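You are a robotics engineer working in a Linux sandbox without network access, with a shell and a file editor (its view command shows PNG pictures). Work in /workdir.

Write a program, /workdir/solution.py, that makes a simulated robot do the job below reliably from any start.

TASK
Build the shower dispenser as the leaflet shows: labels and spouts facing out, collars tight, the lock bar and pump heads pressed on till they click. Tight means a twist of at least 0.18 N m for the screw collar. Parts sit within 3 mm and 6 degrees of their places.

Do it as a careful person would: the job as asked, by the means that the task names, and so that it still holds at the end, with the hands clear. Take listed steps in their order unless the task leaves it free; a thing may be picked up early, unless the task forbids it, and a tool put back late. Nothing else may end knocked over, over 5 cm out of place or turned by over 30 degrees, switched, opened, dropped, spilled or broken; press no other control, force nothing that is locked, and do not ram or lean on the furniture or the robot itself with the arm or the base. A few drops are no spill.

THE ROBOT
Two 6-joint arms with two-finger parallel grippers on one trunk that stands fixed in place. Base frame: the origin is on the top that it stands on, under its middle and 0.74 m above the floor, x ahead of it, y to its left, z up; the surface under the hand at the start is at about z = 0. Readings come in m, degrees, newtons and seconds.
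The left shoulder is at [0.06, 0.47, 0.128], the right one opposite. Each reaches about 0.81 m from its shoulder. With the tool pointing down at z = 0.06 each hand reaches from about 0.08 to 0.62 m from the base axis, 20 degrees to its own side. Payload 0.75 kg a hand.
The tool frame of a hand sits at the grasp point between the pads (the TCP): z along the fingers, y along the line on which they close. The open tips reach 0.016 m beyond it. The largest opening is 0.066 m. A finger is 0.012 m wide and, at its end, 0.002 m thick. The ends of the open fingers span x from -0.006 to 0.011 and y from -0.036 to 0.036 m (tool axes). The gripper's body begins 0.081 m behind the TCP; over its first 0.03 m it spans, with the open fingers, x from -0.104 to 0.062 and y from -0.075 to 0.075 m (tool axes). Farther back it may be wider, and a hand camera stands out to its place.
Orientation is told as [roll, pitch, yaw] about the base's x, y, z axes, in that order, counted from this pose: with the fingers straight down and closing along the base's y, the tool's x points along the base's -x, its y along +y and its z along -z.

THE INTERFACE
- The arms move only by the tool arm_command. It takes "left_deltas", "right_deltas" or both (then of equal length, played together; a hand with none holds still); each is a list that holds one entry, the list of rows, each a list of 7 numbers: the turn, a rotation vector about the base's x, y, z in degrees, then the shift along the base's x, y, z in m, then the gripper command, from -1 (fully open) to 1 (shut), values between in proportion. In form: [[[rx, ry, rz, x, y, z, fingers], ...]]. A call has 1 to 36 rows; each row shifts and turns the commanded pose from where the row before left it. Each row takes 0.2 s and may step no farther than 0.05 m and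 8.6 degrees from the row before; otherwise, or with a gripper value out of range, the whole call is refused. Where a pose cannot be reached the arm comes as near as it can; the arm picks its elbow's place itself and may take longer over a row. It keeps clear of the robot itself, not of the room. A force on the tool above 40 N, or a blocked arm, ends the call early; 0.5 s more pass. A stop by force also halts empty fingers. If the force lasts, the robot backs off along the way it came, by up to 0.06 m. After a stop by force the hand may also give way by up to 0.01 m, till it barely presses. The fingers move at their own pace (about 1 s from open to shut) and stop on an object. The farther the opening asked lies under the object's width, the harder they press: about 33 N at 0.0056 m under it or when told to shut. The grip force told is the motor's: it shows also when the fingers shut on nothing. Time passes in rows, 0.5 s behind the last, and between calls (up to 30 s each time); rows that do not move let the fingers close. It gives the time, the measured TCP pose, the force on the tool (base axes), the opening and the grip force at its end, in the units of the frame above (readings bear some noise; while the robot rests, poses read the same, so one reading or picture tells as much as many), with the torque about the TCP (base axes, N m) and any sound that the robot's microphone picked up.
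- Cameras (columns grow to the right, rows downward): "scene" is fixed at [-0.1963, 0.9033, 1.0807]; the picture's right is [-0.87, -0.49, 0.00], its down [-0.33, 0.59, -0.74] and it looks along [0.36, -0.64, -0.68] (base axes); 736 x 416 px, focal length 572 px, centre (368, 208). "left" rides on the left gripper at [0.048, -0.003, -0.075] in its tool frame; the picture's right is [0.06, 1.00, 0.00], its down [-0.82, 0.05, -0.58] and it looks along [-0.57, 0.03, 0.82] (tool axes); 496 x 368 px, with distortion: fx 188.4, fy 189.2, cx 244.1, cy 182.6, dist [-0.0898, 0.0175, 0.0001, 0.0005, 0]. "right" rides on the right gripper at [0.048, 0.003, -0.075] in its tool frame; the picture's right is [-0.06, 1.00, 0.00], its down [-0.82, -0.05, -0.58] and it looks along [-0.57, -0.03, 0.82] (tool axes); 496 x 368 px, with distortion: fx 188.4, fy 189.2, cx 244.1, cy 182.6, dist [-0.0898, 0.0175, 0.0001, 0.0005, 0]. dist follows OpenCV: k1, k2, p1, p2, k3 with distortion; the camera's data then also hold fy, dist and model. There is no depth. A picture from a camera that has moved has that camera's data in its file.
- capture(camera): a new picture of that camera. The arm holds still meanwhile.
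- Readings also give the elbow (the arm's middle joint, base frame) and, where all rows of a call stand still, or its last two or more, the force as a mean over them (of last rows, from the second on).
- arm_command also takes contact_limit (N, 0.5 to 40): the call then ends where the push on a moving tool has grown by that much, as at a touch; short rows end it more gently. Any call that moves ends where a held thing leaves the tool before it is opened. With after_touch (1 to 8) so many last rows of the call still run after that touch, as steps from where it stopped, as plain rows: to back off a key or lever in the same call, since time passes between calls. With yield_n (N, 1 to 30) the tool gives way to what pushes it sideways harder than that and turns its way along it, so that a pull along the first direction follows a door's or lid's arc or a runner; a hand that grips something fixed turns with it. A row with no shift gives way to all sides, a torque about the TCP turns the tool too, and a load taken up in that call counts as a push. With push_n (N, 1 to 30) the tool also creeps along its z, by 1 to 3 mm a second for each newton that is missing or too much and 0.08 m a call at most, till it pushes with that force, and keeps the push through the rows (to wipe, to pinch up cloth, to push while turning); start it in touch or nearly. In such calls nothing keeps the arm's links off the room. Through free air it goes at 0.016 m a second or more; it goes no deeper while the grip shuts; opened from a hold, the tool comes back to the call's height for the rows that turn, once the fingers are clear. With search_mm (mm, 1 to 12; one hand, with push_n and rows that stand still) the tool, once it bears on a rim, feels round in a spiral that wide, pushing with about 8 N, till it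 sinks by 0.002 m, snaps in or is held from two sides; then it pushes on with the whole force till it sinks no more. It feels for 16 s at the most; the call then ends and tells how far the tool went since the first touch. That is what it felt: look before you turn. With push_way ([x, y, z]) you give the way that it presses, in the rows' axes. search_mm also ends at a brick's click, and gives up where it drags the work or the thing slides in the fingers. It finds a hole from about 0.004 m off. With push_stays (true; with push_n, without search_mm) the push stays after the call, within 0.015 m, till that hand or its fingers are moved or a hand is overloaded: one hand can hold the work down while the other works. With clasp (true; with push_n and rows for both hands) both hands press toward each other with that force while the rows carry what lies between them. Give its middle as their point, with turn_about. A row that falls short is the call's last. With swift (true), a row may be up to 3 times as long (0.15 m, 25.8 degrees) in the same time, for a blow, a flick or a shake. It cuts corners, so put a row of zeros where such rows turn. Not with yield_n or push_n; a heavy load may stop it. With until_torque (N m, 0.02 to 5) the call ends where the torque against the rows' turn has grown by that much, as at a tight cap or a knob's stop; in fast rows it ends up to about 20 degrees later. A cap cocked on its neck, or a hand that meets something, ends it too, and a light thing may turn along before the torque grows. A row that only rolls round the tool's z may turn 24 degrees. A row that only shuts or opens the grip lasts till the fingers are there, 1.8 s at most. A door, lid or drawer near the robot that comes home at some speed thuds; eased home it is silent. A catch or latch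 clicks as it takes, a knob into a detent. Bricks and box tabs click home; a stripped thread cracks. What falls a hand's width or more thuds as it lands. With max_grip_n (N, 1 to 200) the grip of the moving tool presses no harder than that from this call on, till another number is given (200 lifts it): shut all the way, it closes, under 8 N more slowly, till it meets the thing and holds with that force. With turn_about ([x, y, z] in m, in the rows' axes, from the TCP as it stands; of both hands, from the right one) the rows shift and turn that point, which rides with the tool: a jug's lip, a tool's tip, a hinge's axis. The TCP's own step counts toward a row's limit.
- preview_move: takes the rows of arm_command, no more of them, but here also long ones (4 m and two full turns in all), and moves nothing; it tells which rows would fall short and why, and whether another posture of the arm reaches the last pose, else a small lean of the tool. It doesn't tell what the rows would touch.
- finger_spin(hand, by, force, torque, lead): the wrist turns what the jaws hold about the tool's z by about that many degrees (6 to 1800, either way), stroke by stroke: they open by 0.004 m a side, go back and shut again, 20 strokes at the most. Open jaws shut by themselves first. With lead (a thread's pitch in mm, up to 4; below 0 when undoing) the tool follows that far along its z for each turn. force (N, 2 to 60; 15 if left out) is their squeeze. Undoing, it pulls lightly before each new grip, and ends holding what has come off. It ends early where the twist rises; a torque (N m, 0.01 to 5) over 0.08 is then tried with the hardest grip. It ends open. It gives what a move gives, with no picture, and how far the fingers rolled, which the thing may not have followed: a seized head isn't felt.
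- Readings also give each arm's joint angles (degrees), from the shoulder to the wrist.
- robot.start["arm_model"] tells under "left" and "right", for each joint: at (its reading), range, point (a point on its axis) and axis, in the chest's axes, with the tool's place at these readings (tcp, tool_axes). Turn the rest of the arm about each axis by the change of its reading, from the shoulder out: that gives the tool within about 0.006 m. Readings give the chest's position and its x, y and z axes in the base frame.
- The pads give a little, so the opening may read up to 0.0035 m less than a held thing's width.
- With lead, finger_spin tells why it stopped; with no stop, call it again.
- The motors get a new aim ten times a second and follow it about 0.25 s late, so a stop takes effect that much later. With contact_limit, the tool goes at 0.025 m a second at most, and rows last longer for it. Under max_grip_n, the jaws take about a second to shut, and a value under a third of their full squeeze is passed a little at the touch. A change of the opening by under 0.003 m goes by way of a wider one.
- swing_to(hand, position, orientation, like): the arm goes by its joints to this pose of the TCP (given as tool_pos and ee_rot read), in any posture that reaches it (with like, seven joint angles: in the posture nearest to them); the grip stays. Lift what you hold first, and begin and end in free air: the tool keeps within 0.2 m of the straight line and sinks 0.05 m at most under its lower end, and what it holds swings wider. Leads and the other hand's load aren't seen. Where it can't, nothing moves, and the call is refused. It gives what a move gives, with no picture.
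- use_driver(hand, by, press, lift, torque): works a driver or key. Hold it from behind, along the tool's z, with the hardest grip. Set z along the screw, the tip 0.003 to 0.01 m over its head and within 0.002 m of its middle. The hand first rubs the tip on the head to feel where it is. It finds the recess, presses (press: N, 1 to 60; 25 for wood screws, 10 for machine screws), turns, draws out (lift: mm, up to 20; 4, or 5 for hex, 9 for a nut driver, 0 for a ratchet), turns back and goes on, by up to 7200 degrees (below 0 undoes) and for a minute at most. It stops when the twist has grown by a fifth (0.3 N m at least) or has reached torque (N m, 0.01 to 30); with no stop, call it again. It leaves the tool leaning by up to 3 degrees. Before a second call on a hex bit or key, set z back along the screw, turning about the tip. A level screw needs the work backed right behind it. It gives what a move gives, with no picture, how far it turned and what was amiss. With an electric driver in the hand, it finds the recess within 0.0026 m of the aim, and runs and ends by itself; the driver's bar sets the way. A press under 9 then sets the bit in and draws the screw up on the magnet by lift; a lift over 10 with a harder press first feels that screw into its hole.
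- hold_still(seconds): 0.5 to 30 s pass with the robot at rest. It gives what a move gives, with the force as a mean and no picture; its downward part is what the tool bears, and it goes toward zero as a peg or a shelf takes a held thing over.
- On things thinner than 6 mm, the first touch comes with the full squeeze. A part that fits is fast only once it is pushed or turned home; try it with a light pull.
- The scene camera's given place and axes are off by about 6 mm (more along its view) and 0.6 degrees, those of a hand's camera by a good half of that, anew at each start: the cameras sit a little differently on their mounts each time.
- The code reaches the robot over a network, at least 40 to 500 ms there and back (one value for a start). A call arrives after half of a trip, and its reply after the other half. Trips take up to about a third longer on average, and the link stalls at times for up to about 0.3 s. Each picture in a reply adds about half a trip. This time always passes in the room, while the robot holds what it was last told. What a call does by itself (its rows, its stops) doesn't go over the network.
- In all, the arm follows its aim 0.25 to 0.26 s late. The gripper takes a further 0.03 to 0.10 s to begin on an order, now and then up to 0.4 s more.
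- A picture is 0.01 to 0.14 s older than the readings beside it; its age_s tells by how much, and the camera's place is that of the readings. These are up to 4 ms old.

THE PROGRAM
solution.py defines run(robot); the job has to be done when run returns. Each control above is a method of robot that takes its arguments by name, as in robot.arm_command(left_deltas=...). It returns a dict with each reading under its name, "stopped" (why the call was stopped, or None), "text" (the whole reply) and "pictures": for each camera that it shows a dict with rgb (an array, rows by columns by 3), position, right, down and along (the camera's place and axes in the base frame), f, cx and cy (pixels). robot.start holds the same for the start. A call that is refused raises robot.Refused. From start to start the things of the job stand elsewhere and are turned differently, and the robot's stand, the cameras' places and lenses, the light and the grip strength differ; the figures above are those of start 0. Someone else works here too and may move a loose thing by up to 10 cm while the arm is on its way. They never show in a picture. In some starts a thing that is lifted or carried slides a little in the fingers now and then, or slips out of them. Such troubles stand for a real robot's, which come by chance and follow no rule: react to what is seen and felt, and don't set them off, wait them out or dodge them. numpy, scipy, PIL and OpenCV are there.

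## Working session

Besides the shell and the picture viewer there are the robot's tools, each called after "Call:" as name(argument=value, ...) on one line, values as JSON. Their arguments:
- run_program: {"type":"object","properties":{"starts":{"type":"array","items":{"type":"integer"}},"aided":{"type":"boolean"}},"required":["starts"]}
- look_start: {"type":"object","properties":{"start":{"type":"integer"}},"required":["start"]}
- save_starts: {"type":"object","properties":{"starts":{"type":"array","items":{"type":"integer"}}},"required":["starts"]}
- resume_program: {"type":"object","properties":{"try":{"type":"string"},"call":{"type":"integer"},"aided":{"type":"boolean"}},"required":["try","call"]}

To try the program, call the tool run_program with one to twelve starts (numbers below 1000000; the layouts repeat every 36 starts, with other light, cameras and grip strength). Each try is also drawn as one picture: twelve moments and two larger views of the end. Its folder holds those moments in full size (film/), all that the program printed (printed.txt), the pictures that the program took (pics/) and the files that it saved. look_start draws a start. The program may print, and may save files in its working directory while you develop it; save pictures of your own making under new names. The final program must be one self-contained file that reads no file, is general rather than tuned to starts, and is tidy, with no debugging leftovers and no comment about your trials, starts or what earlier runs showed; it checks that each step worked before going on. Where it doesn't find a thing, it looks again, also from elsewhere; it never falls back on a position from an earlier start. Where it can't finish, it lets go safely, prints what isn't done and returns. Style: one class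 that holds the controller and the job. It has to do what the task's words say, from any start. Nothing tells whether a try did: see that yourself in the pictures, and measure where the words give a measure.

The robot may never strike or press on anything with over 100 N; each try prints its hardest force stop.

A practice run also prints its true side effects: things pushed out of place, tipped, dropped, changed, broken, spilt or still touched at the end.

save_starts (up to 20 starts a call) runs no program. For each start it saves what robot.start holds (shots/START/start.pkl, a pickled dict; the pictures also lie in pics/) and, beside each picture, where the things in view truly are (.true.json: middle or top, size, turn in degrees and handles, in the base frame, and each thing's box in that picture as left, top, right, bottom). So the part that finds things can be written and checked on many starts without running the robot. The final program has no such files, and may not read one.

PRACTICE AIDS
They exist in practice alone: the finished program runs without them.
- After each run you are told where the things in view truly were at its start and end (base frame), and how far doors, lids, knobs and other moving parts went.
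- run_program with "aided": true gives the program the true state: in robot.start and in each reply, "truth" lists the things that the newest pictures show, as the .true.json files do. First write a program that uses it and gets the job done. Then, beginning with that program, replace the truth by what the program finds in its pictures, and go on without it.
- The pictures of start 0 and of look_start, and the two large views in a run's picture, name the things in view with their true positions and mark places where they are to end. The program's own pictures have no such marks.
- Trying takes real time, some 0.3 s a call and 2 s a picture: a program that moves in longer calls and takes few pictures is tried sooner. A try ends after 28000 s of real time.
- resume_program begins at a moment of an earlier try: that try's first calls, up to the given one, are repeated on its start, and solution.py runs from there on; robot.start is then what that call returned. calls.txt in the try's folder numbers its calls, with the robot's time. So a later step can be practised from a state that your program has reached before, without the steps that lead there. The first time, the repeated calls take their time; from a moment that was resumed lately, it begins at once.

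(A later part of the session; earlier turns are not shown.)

View /workdir/runs/002_start1/pics/000_scene.png

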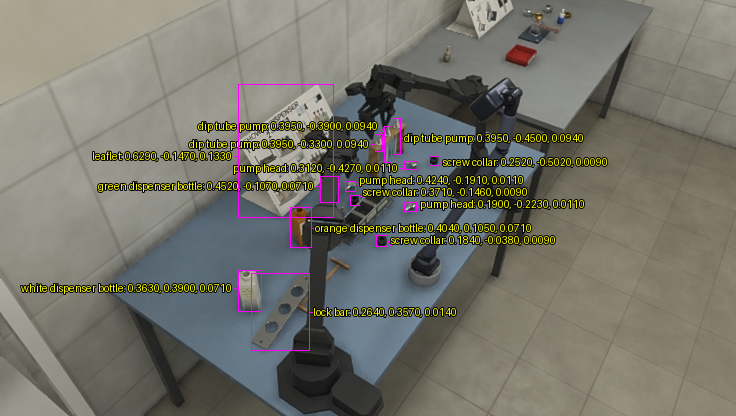

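```bash
cd /workdir; mkdir -p v; cat > up.py <<'E'
import sys,cv2
def up(src,dst,s=3,box=None,rot=False):
    im=cv2.imread(src)
    if box: im=im[box[1]:box[3],box[0]:box[2]]
    if rot: im=cv2.rotate(im,cv2.ROTATE_180)
    cv2.imwrite(dst,cv2.resize(im,None,fx=s,fy=s,interpolation=cv2.INTER_CUBIC))
if __name__=='__main__':
    a=sys.argv
    up(a[1],a[2],float(a[3]),[int(x) for x in a[4].split(',')] if len(a)>4 and a[4]!='-' else None,len(a)>5)
E
python3 up.py shots/0/pics/000_left.png v/a.png 3 - r; python3 up.py shots/0/pics/000_scene.png v/b.png 4 110,90,480,400
python3 - <<'E'
import json,pickle
for s in range(20):
    t=json.load(open(f'shots/{s}/pics/000_scene.true.json'))
    d=pickle.load(open(f'shots/{s}/start.pkl','rb'))
    print(s,'cam',d['pictures']['scene']['position'],d['pictures']['scene']['f'],d['pictures']['left']['f'],d['arm_model']['left']['point'][1],d['arm_model']['right']['point'][1],d['chest position'])
    for x in sorted(t['things'],key=lambda x:x['name']):
        print('   ',x['name'],x['centre'],x['size'],x['yaw'],x['tilt'],'' if 'box' in x else 'HID')
E
```

```text
0 cam [-0.1963  0.9033  1.0807] 571.5 188.4 [0.06, 0.47, 0.0] [0.06, -0.47, 0.0] [0.0001, -0.0001, 0.128]
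    dip tube pump [0.345, -0.08, 0.094] [0.026, 0.026, 0.165] -90.0 0 
    dip tube pump [0.345, -0.14, 0.094] [0.026, 0.026, 0.165] -90.0 0 
    dip tube pump [0.345, -0.2, 0.094] [0.026, 0.026, 0.165] -90.0 0 
    green dispenser bottle [0.112, 0.225, 0.071] [0.05, 0.05, 0.141] 33.0 0 
    leaflet [0.595, 0.179, 0.133] [0.42, 0.193, 0.265] -87.0 0 
    lock bar [0.295, 0.335, 0.012] [0.264, 0.054, 0.006] -12.0 5 
    orange dispenser bottle [0.428, 0.224, 0.071] [0.05, 0.05, 0.141] -115.0 0 
    pump head [0.425, -0.091, 0.011] [0.026, 0.051, 0.021] 150.0 0 
    pump head [0.059, 0.1, 0.011] [0.026, 0.051, 0.021] -74.0 0 
    screw collar [0.284, -0.206, 0.009] [0.034, 0.034, 0.018] -160.0 0 
    screw collar [0.402, 0.085, 0.009] [0.034, 0.034, 0.018] -13.0 0 HID
    screw collar [0.126, 0.13, 0.009] [0.034, 0.034, 0.018] 116.0 0 
    white dispenser bottle [0.392, 0.439, 0.071] [0.05, 0.05, 0.141] -28.0 0 
1 cam [-0.4999  1.0466  1.3945] 571.5 188.4 [0.06, 0.47, 0.0] [0.06, -0.47, 0.0] [-0.0001, 0.0002, 0.128]
    dip tube pump [0.395, -0.33, 0.094] [0.026, 0.026, 0.165] -90.0 0 
    dip tube pump [0.395, -0.39, 0.094] [0.026, 0.026, 0.165] -90.0 0 
    dip tube pump [0.395, -0.45, 0.094] [0.026, 0.026, 0.165] -90.0 0 
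    green dispenser bottle [0.452, -0.107, 0.071] [0.05, 0.05, 0.141] -31.0 0 
    leaflet [0.629, -0.147, 0.133] [0.42, 0.193, 0.265] -89.0 0 
    lock bar [0.264, 0.357, 0.014] [0.264, 0.054, 0.006] 97.0 5 
    orange dispenser bottle [0.404, 0.105, 0.071] [0.05, 0.05, 0.141] -105.0 0 
    pump head [0.312, -0.427, 0.011] [0.026, 0.051, 0.021] 112.0 0 
    pump head [0.19, -0.223, 0.011] [0.026, 0.051, 0.021] 171.0 0 
    pump head [0.424, -0.191, 0.011] [0.026, 0.051, 0.021] 180.0 0 
    screw collar [0.184, -0.038, 0.009] [0.034, 0.034, 0.018] 48.0 0 
    screw collar [0.252, -0.502, 0.009] [0.034, 0.034, 0.018] -121.0 0 
    screw collar [0.371, -0.146, 0.009] [0.034, 0.034, 0.018] 125.0 0 
    white dispenser bottle [0.363, 0.39, 0.071] [0.05, 0.05, 0.141] -141.0 0 
2 cam [-0.2761 -0.8788  1.1636] 571.5 188.4 [0.06, 0.47, 0.0] [0.06, -0.47, 0.0] [-0.0, -0.0002, 0.128]
    dip tube pump [0.345, -0.28, 0.094] [0.026, 0.026, 0.165] -90.0 0 
    dip tube pump [0.345, -0.34, 0.094] [0.026, 0.026, 0.165] -90.0 0 
    dip tube pump [0.345, -0.4, 0.094] [0.026, 0.026, 0.165] -90.0 0 
    green dispenser bottle [0.103, -0.027, 0.071] [0.05, 0.05, 0.141] -64.0 0 
    leaflet [0.6, -0.088, 0.133] [0.42, 0.193, 0.265] -93.0 0 
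    lock bar [0.124, 0.241, 0.011] [0.264, 0.054, 0.006] -29.0 5 
    orange dispenser bottle [0.438, 0.153, 0.071] [0.05, 0.05, 0.141] 66.0 0 
    pump head [0.431, -0.084, 0.011] [0.026, 0.051, 0.021] -15.0 0 HID
    pump head [0.396, -0.002, 0.011] [0.026, 0.051, 0.021] -162.0 0 
    pump head [0.363, -0.07, 0.011] [0.026, 0.051, 0.021] 74.0 0 
    screw collar [0.202, -0.438, 0.009] [0.034, 0.034, 0.018] 107.0 0 
    screw collar [0.414, -0.171, 0.009] [0.034, 0.034, 0.018] 11.0 0 HID
    screw collar [0.43, -0.49, 0.009] [0.034, 0.034, 0.018] -26.0 0 
    white dispenser bottle [0.362, 0.42, 0.071] [0.05, 0.05, 0.141] -131.0 0 
3 cam [-0.4527  0.7429  1.5866] 571.5 188.4 [0.06, 0.47, 0.0] [0.06, -0.47, 0.0] [0.0001, -0.0, 0.1281]
    dip tube pump [0.345, -0.18, 0.094] [0.026, 0.026, 0.165] -90.0 0 
    dip tube pump [0.345, -0.24, 0.094] [0.026, 0.026, 0.165] -90.0 0 
    dip tube pump [0.345, -0.3, 0.094] [0.026, 0.026, 0.165] -90.0 0 
    green dispenser bottle [0.282, 0.306, 0.071] [0.05, 0.05, 0.141] -179.0 0 HID
    leaflet [0.601, 0.013, 0.133] [0.42, 0.193, 0.265] -88.0 0 
    lock bar [0.057, 0.231, 0.003] [0.264, 0.054, 0.006] 170.0 0 
    orange dispenser bottle [0.322, 0.157, 0.071] [0.05, 0.05, 0.141] 119.0 0 
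    pump head [0.206, -0.383, 0.011] [0.026, 0.051, 0.021] -86.0 0 
    pump head [0.448, -0.205, 0.011] [0.026, 0.051, 0.021] -127.0 0 
    pump head [0.123, -0.101, 0.011] [0.026, 0.051, 0.021] 22.0 0 
    screw collar [0.371, 0.049, 0.009] [0.034, 0.034, 0.018] -33.0 0 
    screw collar [0.086, 0.01, 0.009] [0.034, 0.034, 0.018] -86.0 0 
    screw collar [0.356, -0.054, 0.009] [0.034, 0.034, 0.018] 127.0 0 
    white dispenser bottle [0.343, 0.443, 0.071] [0.05, 0.05, 0.141] 60.0 0 
4 cam [-0.3476  0.5875  0.8251] 512.2 188.4 [0.06, 0.47, 0.0] [0.06, -0.47, 0.0] [0.0001, 0.0002, 0.1279]
    dip tube pump [0.345, -0.38, 0.094] [0.026, 0.026, 0.165] -90.0 0 
    dip tube pump [0.345, -0.44, 0.094] [0.026, 0.026, 0.165] -90.0 0 
    dip tube pump [0.345, -0.5, 0.094] [0.026, 0.026, 0.165] -90.0 0 
    green dispenser bottle [0.368, -0.047, 0.071] [0.05, 0.05, 0.141] 66.0 0 
    leaflet [0.576, -0.19, 0.133] [0.42, 0.193, 0.265] -88.0 0 
    lock bar [0.189, 0.288, 0.014] [0.264, 0.054, 0.006] -9.0 14 
    orange dispenser bottle [0.259, 0.149, 0.071] [0.05, 0.05, 0.141] -122.0 0 
    pump head [0.386, -0.131, 0.011] [0.026, 0.051, 0.021] -98.0 0 
    pump head [0.124, -0.125, 0.011] [0.026, 0.051, 0.021] -178.0 0 
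    pump head [0.351, -0.201, 0.011] [0.026, 0.051, 0.021] -120.0 0 
    screw collar [0.353, -0.32, 0.009] [0.034, 0.034, 0.018] -155.0 0 
    screw collar [0.424, -0.293, 0.009] [0.034, 0.034, 0.018] -101.0 0 
    screw collar [0.197, -0.625, 0.009] [0.034, 0.034, 0.018] -88.0 0 
    white dispenser bottle [0.151, -0.007, 0.071] [0.05, 0.05, 0.141] -25.0 0 
5 cam [-0.0431  0.5223  1.0592] 366.8 188.4 [0.06, 0.47, 0.0] [0.06, -0.47, 0.0] [0.0001, -0.0002, 0.1281]
    dip tube pump [0.345, -0.38, 0.094] [0.026, 0.026, 0.165] -90.0 0 
    dip tube pump [0.345, -0.44, 0.094] [0.026, 0.026, 0.165] -90.0 0 
    dip tube pump [0.345, -0.5, 0.094] [0.026, 0.026, 0.165] -90.0 0 
    green dispenser bottle [0.332, 0.005, 0.071] [0.05, 0.05, 0.141] -17.0 0 
    lock bar [0.095, 0.269, 0.003] [0.264, 0.054, 0.006] 43.0 0 
    orange dispenser bottle [0.102, -0.01, 0.071] [0.05, 0.05, 0.141] -145.0 0 
    pump head [0.145, -0.242, 0.011] [0.026, 0.051, 0.021] -153.0 0 
    pump head [0.273, -0.598, 0.011] [0.026, 0.051, 0.021] 81.0 0 
    pump head [0.362, -0.261, 0.011] [0.026, 0.051, 0.021] 169.0 0 
    screw collar [0.03, -0.246, 0.009] [0.034, 0.034, 0.018] 40.0 0 
    screw collar [0.466, -0.271, 0.009] [0.034, 0.034, 0.018] -64.0 0 
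    screw collar [0.193, -0.122, 0.009] [0.034, 0.034, 0.018] 87.0 0 
    white dispenser bottle [0.472, 0.23, 0.071] [0.05, 0.05, 0.141] -68.0 0 
6 cam [-0.0014 -0.6153  0.9171] 539.9 188.4 [0.06, 0.47, 0.0] [0.06, -0.47, 0.0] [-0.0001, 0.0001, 0.1279]
    dip tube pump [0.395, -0.13, 0.094] [0.026, 0.026, 0.165] -90.0 0 
    dip tube pump [0.395, -0.19, 0.094] [0.026, 0.026, 0.165] -90.0 0 
    dip tube pump [0.395, -0.25, 0.094] [0.026, 0.026, 0.165] -90.0 0 
    green dispenser bottle [0.374, 0.035, 0.071] [0.05, 0.05, 0.141] -92.0 0 
    leaflet [0.664, 0.057, 0.133] [0.42, 0.193, 0.265] -90.0 0 
    lock bar [0.494, 0.204, 0.003] [0.264, 0.054, 0.006] -76.0 0 
    orange dispenser bottle [0.201, 0.259, 0.071] [0.05, 0.05, 0.141] -66.0 0 
    pump head [0.599, -0.203, 0.011] [0.026, 0.051, 0.021] -98.0 0 
    pump head [0.187, -0.045, 0.011] [0.026, 0.051, 0.021] 18.0 0 
    pump head [0.381, -0.344, 0.011] [0.026, 0.051, 0.021] -4.0 0 HID
    screw collar [0.17, 0.045, 0.009] [0.034, 0.034, 0.018] 117.0 0 
    screw collar [0.486, -0.003, 0.009] [0.034, 0.034, 0.018] -35.0 0 
    screw collar [0.116, -0.134, 0.009] [0.034, 0.034, 0.018] 92.0 0 
    white dispenser bottle [0.375, 0.234, 0.071] [0.05, 0.05, 0.141] 69.0 0 
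7 cam [-0.3006 -0.8866  1.1632] 571.5 188.4 [0.06, 0.47, 0.0] [0.06, -0.47, 0.0] [-0.0, -0.0, 0.1281]
    dip tube pump [0.395, -0.28, 0.094] [0.026, 0.026, 0.165] -90.0 0 
    dip tube pump [0.395, -0.34, 0.094] [0.026, 0.026, 0.165] -90.0 0 
    dip tube pump [0.395, -0.4, 0.094] [0.026, 0.026, 0.165] -90.0 0 
    green dispenser bottle [0.151, 0.003, 0.071] [0.05, 0.05, 0.141] 174.0 0 
    leaflet [0.635, 0.087, 0.133] [0.42, 0.193, 0.265] -83.0 0 
    lock bar [0.249, 0.371, 0.017] [0.264, 0.054, 0.006] -95.0 0 
    orange dispenser bottle [0.104, 0.172, 0.071] [0.05, 0.05, 0.141] 83.0 0 
    pump head [0.072, -0.32, 0.011] [0.026, 0.051, 0.021] -138.0 0 
    pump head [0.219, -0.35, 0.011] [0.026, 0.051, 0.021] -96.0 0 
    pump head [0.29, -0.385, 0.011] [0.026, 0.051, 0.021] 157.0 0 
    screw collar [0.387, 0.042, 0.009] [0.034, 0.034, 0.018] 147.0 0 
    screw collar [0.151, -0.216, 0.009] [0.034, 0.034, 0.018] -135.0 0 
    screw collar [0.29, -0.534, 0.009] [0.034, 0.034, 0.018] 14.0 0 
    white dispenser bottle [0.28, 0.136, 0.071] [0.05, 0.05, 0.141] -8.0 0 
8 cam [-0.2073  0.4486  1.0017] 541.2 188.4 [0.06, 0.47, 0.0] [0.06, -0.47, 0.0] [0.0, -0.0001, 0.1279]
    dip tube pump [0.345, -0.28, 0.094] [0.026, 0.026, 0.165] -90.0 0 
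    dip tube pump [0.345, -0.34, 0.094] [0.026, 0.026, 0.165] -90.0 0 
    dip tube pump [0.345, -0.4, 0.094] [0.026, 0.026, 0.165] -90.0 0 
    green dispenser bottle [0.112, -0.081, 0.071] [0.05, 0.05, 0.141] -74.0 0 
    leaflet [0.605, -0.109, 0.133] [0.42, 0.193, 0.265] -87.0 0 
    lock bar [0.149, 0.249, 0.015] [0.264, 0.054, 0.006] -99.0 15 
    orange dispenser bottle [0.108, 0.047, 0.071] [0.05, 0.05, 0.141] 75.0 0 
    pump head [0.2, -0.234, 0.011] [0.026, 0.051, 0.021] 87.0 0 
    pump head [0.362, -0.075, 0.011] [0.026, 0.051, 0.021] 180.0 0 
    pump head [0.365, -0.197, 0.011] [0.026, 0.051, 0.021] 103.0 0 
    screw collar [0.215, -0.321, 0.009] [0.034, 0.034, 0.018] -86.0 0 
    screw collar [0.427, -0.284, 0.009] [0.034, 0.034, 0.018] 61.0 0 
    screw collar [0.293, -0.502, 0.009] [0.034, 0.034, 0.018] 175.0 0 
    white dispenser bottle [0.377, 0.092, 0.071] [0.05, 0.05, 0.141] -38.0 0 
9 cam [-0.1876  0.5435  1.012 ] 461.4 188.4 [0.06, 0.47, 0.0] [0.06, -0.47, 0.0] [0.0001, -0.0001, 0.1279]
    dip tube pump [0.395, -0.33, 0.094] [0.026, 0.026, 0.165] -90.0 0 
    dip tube pump [0.395, -0.39, 0.094] [0.026, 0.026, 0.165] -90.0 0 
    dip tube pump [0.395, -0.45, 0.094] [0.026, 0.026, 0.165] -90.0 0 
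    green dispenser bottle [0.453, 0.016, 0.071] [0.05, 0.05, 0.141] 124.0 0 
    lock bar [0.178, 0.301, 0.014] [0.264, 0.054, 0.006] 28.0 5 
    orange dispenser bottle [0.418, -0.12, 0.071] [0.05, 0.05, 0.141] 42.0 0 
    pump head [0.331, -0.369, 0.011] [0.026, 0.051, 0.021] 104.0 0 
    pump head [0.149, -0.094, 0.011] [0.026, 0.051, 0.021] 42.0 0 
    screw collar [0.25, -0.552, 0.009] [0.034, 0.034, 0.018] 9.0 0 
    screw collar [0.255, -0.306, 0.009] [0.034, 0.034, 0.018] -76.0 0 
    screw collar [0.486, -0.396, 0.009] [0.034, 0.034, 0.018] 84.0 0 
    white dispenser bottle [0.41, 0.132, 0.071] [0.05, 0.05, 0.141] 64.0 0 
10 cam [-0.2482  0.6534  1.2077] 519.7 188.4 [0.06, 0.47, 0.0] [0.06, -0.47, 0.0] [0.0001, -0.0001, 0.128]
    dip tube pump [0.395, -0.23, 0.094] [0.026, 0.026, 0.165] -90.0 0 
    dip tube pump [0.395, -0.29, 0.094] [0.026, 0.026, 0.165] -90.0 0 
    dip tube pump [0.395, -0.35, 0.094] [0.026, 0.026, 0.165] -90.0 0 
    green dispenser bottle [0.137, -0.006, 0.071] [0.05, 0.05, 0.141] -157.0 0 
    leaflet [0.604, 0.034, 0.133] [0.42, 0.193, 0.265] -84.0 0 
    lock bar [0.167, 0.317, 0.006] [0.264, 0.054, 0.006] -19.0 1 
    orange dispenser bottle [0.43, 0.123, 0.071] [0.05, 0.05, 0.141] -145.0 0 
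    pump head [0.425, -0.041, 0.011] [0.026, 0.051, 0.021] 75.0 0 HID
    pump head [0.314, -0.211, 0.011] [0.026, 0.051, 0.021] 161.0 0 
    pump head [0.379, -0.128, 0.011] [0.026, 0.051, 0.021] 180.0 0 
    screw collar [0.216, -0.055, 0.009] [0.034, 0.034, 0.018] -73.0 0 
    screw collar [0.199, -0.373, 0.009] [0.034, 0.034, 0.018] -20.0 0 
    screw collar [0.126, -0.191, 0.009] [0.034, 0.034, 0.018] -61.0 0 
    white dispenser bottle [0.088, 0.147, 0.071] [0.05, 0.05, 0.141] 179.0 0 
11 cam [ 0.2685 -0.8533  0.751 ] 495.1 188.4 [0.06, 0.47, 0.0] [0.06, -0.47, 0.0] [-0.0, 0.0, 0.128]
    dip tube pump [0.395, -0.23, 0.094] [0.026, 0.026, 0.165] -90.0 0 
    dip tube pump [0.395, -0.29, 0.094] [0.026, 0.026, 0.165] -90.0 0 
    dip tube pump [0.395, -0.35, 0.094] [0.026, 0.026, 0.165] -90.0 0 
    green dispenser bottle [0.438, 0.215, 0.071] [0.05, 0.05, 0.141] 84.0 0 
    leaflet [0.599, -0.088, 0.133] [0.42, 0.193, 0.265] -72.0 0 
    lock bar [0.293, 0.3, 0.01] [0.264, 0.054, 0.006] 97.0 3 
    orange dispenser bottle [0.069, 0.106, 0.071] [0.05, 0.05, 0.141] 97.0 0 
    pump head [0.155, 0.077, 0.011] [0.026, 0.051, 0.021] -165.0 0 
    pump head [0.221, -0.178, 0.011] [0.026, 0.051, 0.021] -169.0 0 
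    pump head [0.539, -0.358, 0.011] [0.026, 0.051, 0.021] -66.0 0 
    screw collar [0.087, -0.085, 0.009] [0.034, 0.034, 0.018] 141.0 0 
    screw collar [0.269, -0.301, 0.009] [0.034, 0.034, 0.018] -132.0 0 
    screw collar [0.339, -0.269, 0.009] [0.034, 0.034, 0.018] -122.0 0 
    white dispenser bottle [0.4, 0.319, 0.071] [0.05, 0.05, 0.141] -15.0 0 
12 cam [-0.07    1.2173  0.5518] 571.5 188.4 [0.06, 0.47, 0.0] [0.06, -0.47, 0.0] [-0.0001, -0.0, 0.1279]
    dip tube pump [0.395, -0.13, 0.094] [0.026, 0.026, 0.165] -90.0 0 
    dip tube pump [0.395, -0.19, 0.094] [0.026, 0.026, 0.165] -90.0 0 
    dip tube pump [0.395, -0.25, 0.094] [0.026, 0.026, 0.165] -90.0 0 
    green dispenser bottle [0.37, 0.111, 0.071] [0.05, 0.05, 0.141] -164.0 0 
    leaflet [0.613, 0.045, 0.133] [0.42, 0.193, 0.265] -90.0 0 
    lock bar [0.142, 0.15, 0.003] [0.264, 0.054, 0.006] -115.0 0 
    orange dispenser bottle [0.379, 0.299, 0.071] [0.05, 0.05, 0.141] -150.0 0 
    pump head [0.402, 0.216, 0.011] [0.026, 0.051, 0.021] 124.0 0 
    pump head [0.184, -0.167, 0.011] [0.026, 0.051, 0.021] 57.0 0 HID
    screw collar [0.287, -0.186, 0.009] [0.034, 0.034, 0.018] -35.0 0 
    screw collar [0.252, -0.112, 0.009] [0.034, 0.034, 0.018] 106.0 0 
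    screw collar [0.122, -0.236, 0.009] [0.034, 0.034, 0.018] 108.0 0 
    white dispenser bottle [0.379, 0.41, 0.071] [0.05, 0.05, 0.141] -93.0 0 
13 cam [-0.6624 -0.7993  0.8381] 571.5 188.4 [0.06, 0.47, 0.0] [0.06, -0.47, 0.0] [0.0002, -0.0, 0.1281]
    dip tube pump [0.395, -0.33, 0.094] [0.026, 0.026, 0.165] -90.0 0 
    dip tube pump [0.395, -0.39, 0.094] [0.026, 0.026, 0.165] -90.0 0 
    dip tube pump [0.395, -0.45, 0.094] [0.026, 0.026, 0.165] -90.0 0 
    green dispenser bottle [0.409, 0.066, 0.071] [0.05, 0.05, 0.141] -72.0 0 
    lock bar [0.155, 0.006, 0.003] [0.264, 0.054, 0.006] -77.0 0 
    orange dispenser bottle [0.049, 0.189, 0.071] [0.05, 0.05, 0.141] 53.0 0 
    pump head [0.422, -0.007, 0.011] [0.026, 0.051, 0.021] 109.0 0 
    pump head [0.211, -0.292, 0.011] [0.026, 0.051, 0.021] 95.0 0 
    pump head [0.2, -0.217, 0.011] [0.026, 0.051, 0.021] -74.0 0 
    screw collar [0.323, -0.388, 0.009] [0.034, 0.034, 0.018] -36.0 0 
    screw collar [0.383, -0.088, 0.009] [0.034, 0.034, 0.018] 138.0 0 
    screw collar [0.412, -0.227, 0.009] [0.034, 0.034, 0.018] -155.0 0 
    white dispenser bottle [0.421, 0.306, 0.071] [0.05, 0.05, 0.141] 125.0 0 
14 cam [-0.2851  0.6512  0.9077] 562.0 188.4 [0.06, 0.47, 0.0] [0.06, -0.47, 0.0] [-0.0, 0.0, 0.1282]
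    dip tube pump [0.395, -0.28, 0.094] [0.026, 0.026, 0.165] -90.0 0 
    dip tube pump [0.395, -0.34, 0.094] [0.026, 0.026, 0.165] -90.0 0 
    dip tube pump [0.395, -0.4, 0.094] [0.026, 0.026, 0.165] -90.0 0 
    green dispenser bottle [0.417, 0.041, 0.071] [0.05, 0.05, 0.141] 2.0 0 
    lock bar [0.239, 0.243, 0.017] [0.264, 0.054, 0.006] 91.0 0 
    orange dispenser bottle [0.084, 0.064, 0.071] [0.05, 0.05, 0.141] 159.0 0 
    pump head [0.225, -0.167, 0.011] [0.026, 0.051, 0.021] -162.0 0 
    pump head [0.315, -0.267, 0.011] [0.026, 0.051, 0.021] 73.0 0 
    pump head [0.23, -0.337, 0.011] [0.026, 0.051, 0.021] -140.0 0 
    screw collar [0.519, -0.441, 0.009] [0.034, 0.034, 0.018] 78.0 0 HID
    screw collar [0.416, -0.158, 0.009] [0.034, 0.034, 0.018] -57.0 0 
    screw collar [0.071, -0.206, 0.009] [0.034, 0.034, 0.018] 126.0 0 
    white dispenser bottle [0.09, 0.146, 0.071] [0.05, 0.05, 0.141] 106.0 0 
15 cam [-0.1869  0.4545  1.0379] 477.6 188.4 [0.06, 0.47, 0.0] [0.06, -0.47, 0.0] [0.0, -0.0001, 0.1281]
    dip tube pump [0.395, -0.33, 0.094] [0.026, 0.026, 0.165] -90.0 0 
    dip tube pump [0.395, -0.39, 0.094] [0.026, 0.026, 0.165] -90.0 0 
    dip tube pump [0.395, -0.45, 0.094] [0.026, 0.026, 0.165] -90.0 0 
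    green dispenser bottle [0.431, 0.068, 0.071] [0.05, 0.05, 0.141] 95.0 0 
    lock bar [0.165, 0.046, 0.011] [0.264, 0.054, 0.006] -126.0 4 
    orange dispenser bottle [0.35, 0.359, 0.071] [0.05, 0.05, 0.141] 3.0 0 
    pump head [0.495, -0.388, 0.011] [0.026, 0.051, 0.021] -30.0 0 
    pump head [0.096, -0.3, 0.011] [0.026, 0.051, 0.021] 119.0 0 
    pump head [0.473, -0.268, 0.011] [0.026, 0.051, 0.021] -2.0 0 
    screw collar [0.189, -0.388, 0.009] [0.034, 0.034, 0.018] 37.0 0 
    screw collar [0.178, -0.18, 0.009] [0.034, 0.034, 0.018] -55.0 0 
    screw collar [0.421, -0.19, 0.009] [0.034, 0.034, 0.018] -42.0 0 
    white dispenser bottle [0.404, 0.278, 0.071] [0.05, 0.05, 0.141] -21.0 0 
16 cam [-0.2612  0.7635  1.2436] 571.5 188.4 [0.06, 0.47, 0.0] [0.06, -0.47, 0.0] [0.0001, -0.0002, 0.128]
    dip tube pump [0.395, -0.23, 0.094] [0.026, 0.026, 0.165] -90.0 0 
    dip tube pump [0.395, -0.29, 0.094] [0.026, 0.026, 0.165] -90.0 0 
    dip tube pump [0.395, -0.35, 0.094] [0.026, 0.026, 0.165] -90.0 0 
    green dispenser bottle [0.353, 0.233, 0.071] [0.05, 0.05, 0.141] 12.0 0 
    lock bar [0.236, 0.264, 0.015] [0.264, 0.054, 0.006] 98.0 3 
    orange dispenser bottle [0.179, -0.007, 0.071] [0.05, 0.05, 0.141] -79.0 0 
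    pump head [0.359, 0.051, 0.011] [0.026, 0.051, 0.021] -140.0 0 
    pump head [0.266, -0.284, 0.011] [0.026, 0.051, 0.021] -119.0 0 
    pump head [0.061, -0.101, 0.011] [0.026, 0.051, 0.021] -45.0 0 
    screw collar [0.548, -0.323, 0.009] [0.034, 0.034, 0.018] 147.0 0 
    screw collar [0.466, -0.165, 0.009] [0.034, 0.034, 0.018] -176.0 0 
    screw collar [0.401, -0.066, 0.009] [0.034, 0.034, 0.018] 171.0 0 
    white dispenser bottle [0.439, 0.193, 0.071] [0.05, 0.05, 0.141] 52.0 0 
17 cam [-0.1688 -0.5629  0.9567] 571.5 188.4 [0.06, 0.47, 0.0] [0.06, -0.47, 0.0] [0.0001, -0.0001, 0.128]
    dip tube pump [0.395, -0.13, 0.094] [0.026, 0.026, 0.165] -90.0 0 
    dip tube pump [0.395, -0.19, 0.094] [0.026, 0.026, 0.165] -90.0 0 
    dip tube pump [0.395, -0.25, 0.094] [0.026, 0.026, 0.165] -90.0 0 
    green dispenser bottle [0.33, 0.46, 0.071] [0.05, 0.05, 0.141] 84.0 0 
    leaflet [0.662, 0.201, 0.133] [0.42, 0.193, 0.265] -90.0 0 
    lock bar [0.481, 0.193, 0.003] [0.264, 0.054, 0.006] 82.0 0 
    orange dispenser bottle [0.03, 0.218, 0.071] [0.05, 0.05, 0.141] 1.0 0 
    pump head [0.389, 0.038, 0.011] [0.026, 0.051, 0.021] 37.0 0 
    pump head [0.214, 0.05, 0.011] [0.026, 0.051, 0.021] 113.0 0 
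    pump head [0.174, -0.179, 0.011] [0.026, 0.051, 0.021] -22.0 0 
    screw collar [0.208, 0.146, 0.009] [0.034, 0.034, 0.018] 89.0 0 
    screw collar [0.071, 0.112, 0.009] [0.034, 0.034, 0.018] -41.0 0 
    screw collar [0.139, 0.043, 0.009] [0.034, 0.034, 0.018] 26.0 0 
    white dispenser bottle [0.366, 0.297, 0.071] [0.05, 0.05, 0.141] 67.0 0 
18 cam [-0.4034  0.8746  1.477 ] 571.5 188.4 [0.06, 0.47, 0.0] [0.06, -0.47, 0.0] [-0.0001, 0.0001, 0.128]
    dip tube pump [0.395, -0.23, 0.094] [0.026, 0.026, 0.165] -90.0 0 
    dip tube pump [0.395, -0.29, 0.094] [0.026, 0.026, 0.165] -90.0 0 
    dip tube pump [0.395, -0.35, 0.094] [0.026, 0.026, 0.165] -90.0 0 
    green dispenser bottle [0.473, 0.024, 0.071] [0.05, 0.05, 0.141] -123.0 0 
    leaflet [0.639, -0.002, 0.133] [0.42, 0.193, 0.265] -91.0 0 
    lock bar [0.141, 0.233, 0.005] [0.264, 0.054, 0.006] 30.0 1 
    orange dispenser bottle [0.143, 0.08, 0.071] [0.05, 0.05, 0.141] 67.0 0 
    pump head [0.22, -0.481, 0.011] [0.026, 0.051, 0.021] -27.0 0 
    pump head [0.477, -0.173, 0.011] [0.026, 0.051, 0.021] -75.0 0 HID
    pump head [0.166, -0.195, 0.011] [0.026, 0.051, 0.021] -108.0 0 
    screw collar [0.328, -0.256, 0.009] [0.034, 0.034, 0.018] 81.0 0 
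    screw collar [0.282, -0.401, 0.009] [0.034, 0.034, 0.018] 122.0 0 
    screw collar [0.373, -0.095, 0.009] [0.034, 0.034, 0.018] -62.0 0 
    white dispenser bottle [0.326, 0.202, 0.071] [0.05, 0.05, 0.141] -30.0 0 
19 cam [-0.248   0.6489  0.8491] 444.7 188.4 [0.06, 0.47, 0.0] [0.06, -0.47, 0.0] [0.0002, -0.0, 0.128]
    dip tube pump [0.345, -0.28, 0.094] [0.026, 0.026, 0.165] -90.0 0 
    dip tube pump [0.345, -0.34, 0.094] [0.026, 0.026, 0.165] -90.0 0 
    dip tube pump [0.345, -0.4, 0.094] [0.026, 0.026, 0.165] -90.0 0 
    green dispenser bottle [0.361, 0.105, 0.071] [0.05, 0.05, 0.141] -26.0 0 
    leaflet [0.579, -0.054, 0.133] [0.42, 0.193, 0.265] -90.0 0 
    lock bar [0.078, 0.254, 0.005] [0.264, 0.054, 0.006] 156.0 1 
    orange dispenser bottle [0.132, 0.021, 0.071] [0.05, 0.05, 0.141] -2.0 0 
    pump head [0.345, 0.027, 0.011] [0.026, 0.051, 0.021] 176.0 0 
    pump head [0.065, -0.107, 0.011] [0.026, 0.051, 0.021] 167.0 0 
    pump head [0.147, -0.182, 0.011] [0.026, 0.051, 0.021] -27.0 0 
    screw collar [0.431, -0.308, 0.009] [0.034, 0.034, 0.018] 150.0 0 
    screw collar [0.078, -0.327, 0.009] [0.034, 0.034, 0.018] 17.0 0 
    screw collar [0.209, -0.491, 0.009] [0.034, 0.034, 0.018] -94.0 0 
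    white dispenser bottle [0.321, 0.189, 0.071] [0.05, 0.05, 0.141] 65.0 0 
```

View /workdir/v/a.png

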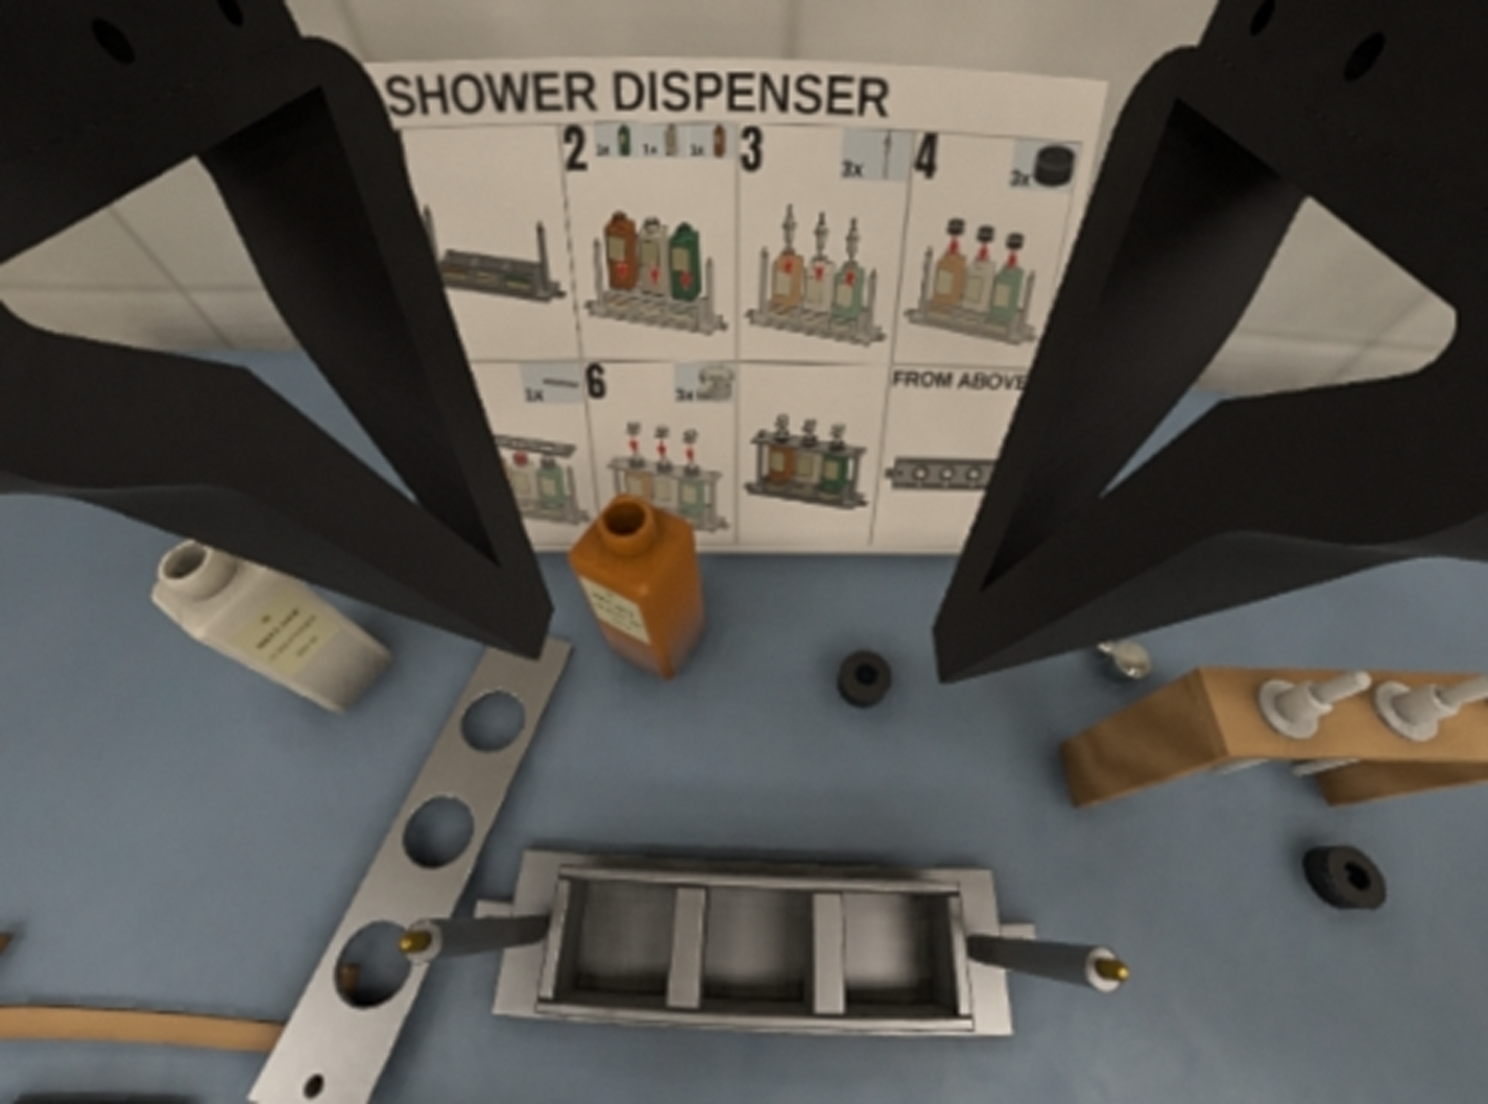

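View /workdir/v/b.png

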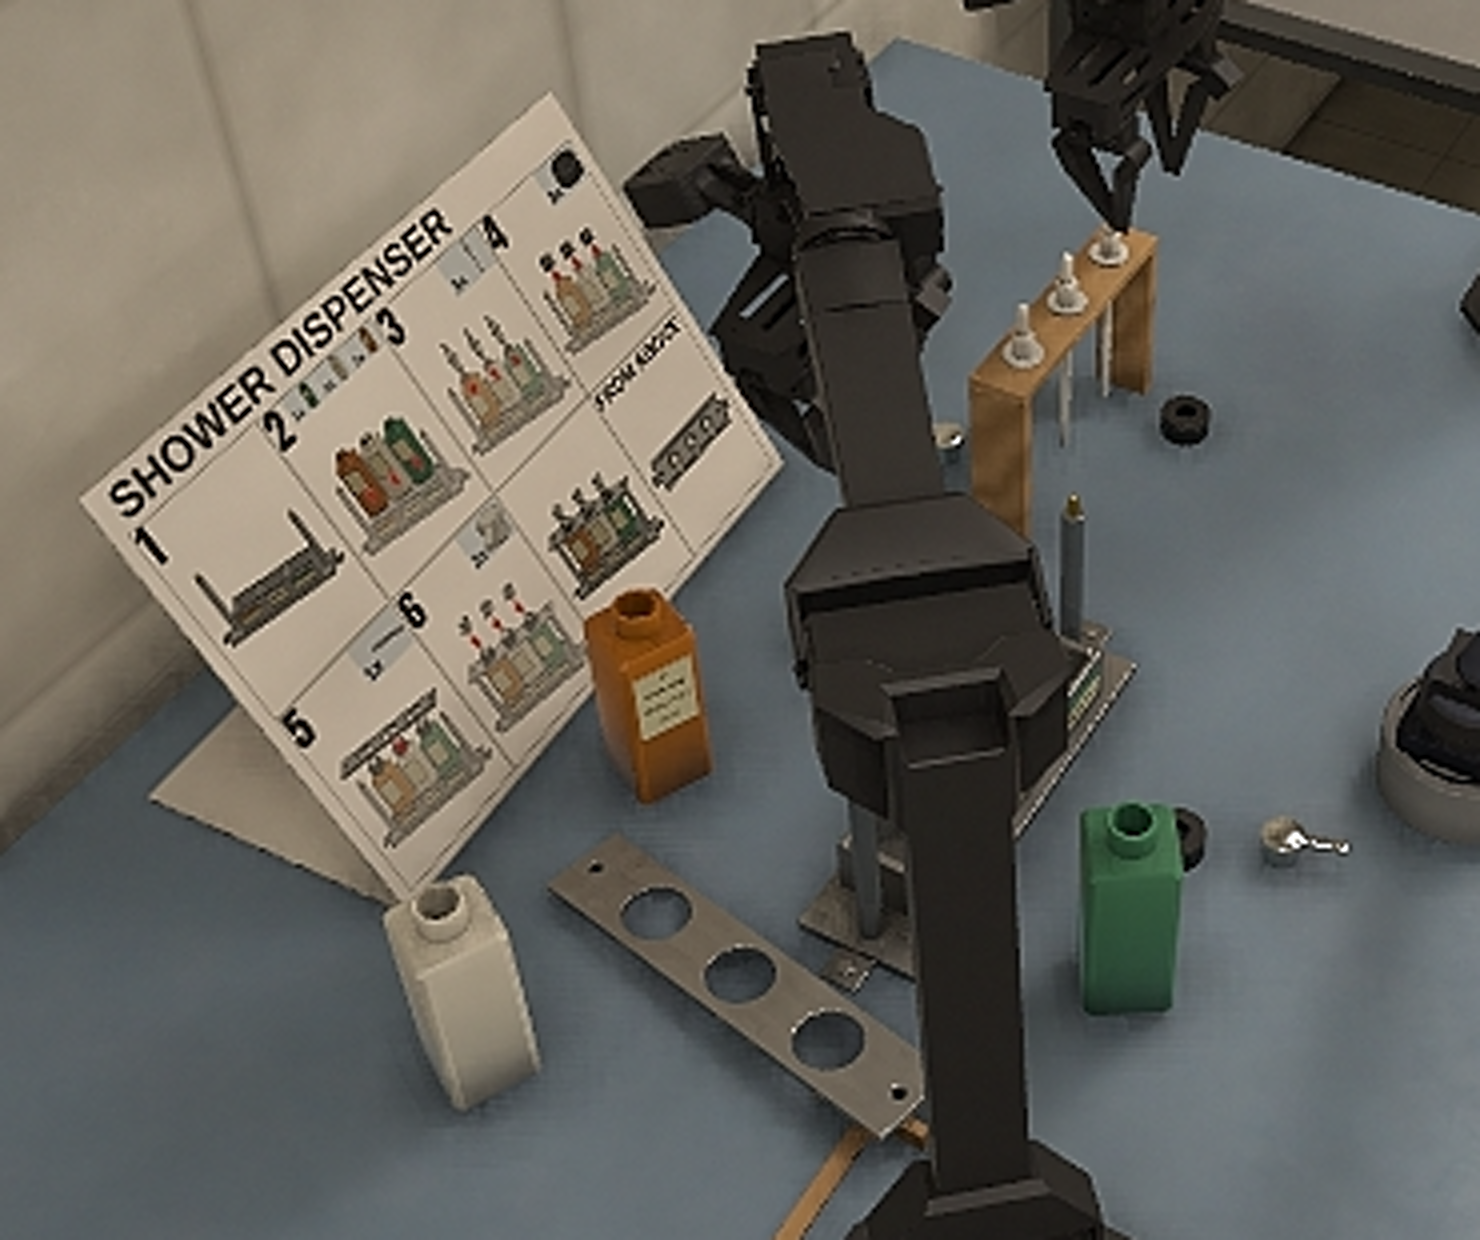

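Call:
save_starts(starts=[20,21,22,23,24,25,26,27,28,29,30,31,32,33,34,35])

```text
shots/20: start.pkl, pics/000_scene.true.json, pics/000_right.true.json, pics/000_left.true.json
shots/21: start.pkl, pics/000_scene.true.json, pics/000_right.true.json, pics/000_left.true.json
shots/22: start.pkl, pics/000_scene.true.json, pics/000_right.true.json, pics/000_left.true.json
shots/23: start.pkl, pics/000_scene.true.json, pics/000_right.true.json, pics/000_left.true.json
shots/24: start.pkl, pics/000_scene.true.json, pics/000_right.true.json, pics/000_left.true.json
shots/25: start.pkl, pics/000_scene.true.json, pics/000_right.true.json, pics/000_left.true.json
shots/26: start.pkl, pics/000_scene.true.json, pics/000_right.true.json, pics/000_left.true.json
shots/27: start.pkl, pics/000_scene.true.json, pics/000_right.true.json, pics/000_left.true.json
shots/28: start.pkl, pics/000_scene.true.json, pics/000_right.true.json, pics/000_left.true.json
shots/29: start.pkl, pics/000_scene.true.json, pics/000_right.true.json, pics/000_left.true.json
shots/30: start.pkl, pics/000_scene.true.json, pics/000_right.true.json, pics/000_left.true.json
shots/31: start.pkl, pics/000_scene.true.json, pics/000_right.true.json, pics/000_left.true.json
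shots/32: start.pkl, pics/000_scene.true.json, pics/000_right.true.json, pics/000_left.true.json
shots/33: start.pkl, pics/000_scene.true.json, pics/000_right.true.json, pics/000_left.true.json
shots/34: start.pkl, pics/000_scene.true.json, pics/000_right.true.json, pics/000_left.true.json
shots/35: start.pkl, pics/000_scene.true.json, pics/000_right.true.json, pics/000_left.true.json
```

```bash
cd /workdir; cat > mont.py <<'E'
import cv2,numpy as np
def mont(ims,cols,dst,labels=None):
    h=max(i.shape[0] for i in ims);w=max(i.shape[1] for i in ims)
    rows=(len(ims)+cols-1)//cols
    M=np.zeros((rows*h,cols*w,3),np.uint8)
    for k,i in enumerate(ims):
        i=i.copy()
        if i.ndim==2: i=cv2.cvtColor(i,cv2.COLOR_GRAY2BGR)
        if labels: cv2.putText(i,str(labels[k]),(5,20),0,0.6,(0,255,255),2)
        M[k//cols*h:k//cols*h+i.shape[0],k%cols*w:k%cols*w+i.shape[1]]=i
    cv2.imwrite(dst,M)
E
python3 - <<'E'
from mont import *
for n,r in enumerate([range(1,7),range(7,13),range(13,19)]):
    mont([cv2.resize(cv2.imread(f'shots/{s}/pics/000_scene.png'),None,fx=1.3,fy=1.3,interpolation=cv2.INTER_CUBIC) for s in r],2,f'v/m{n}.png',list(r))
E
```

```text
(no output)
```

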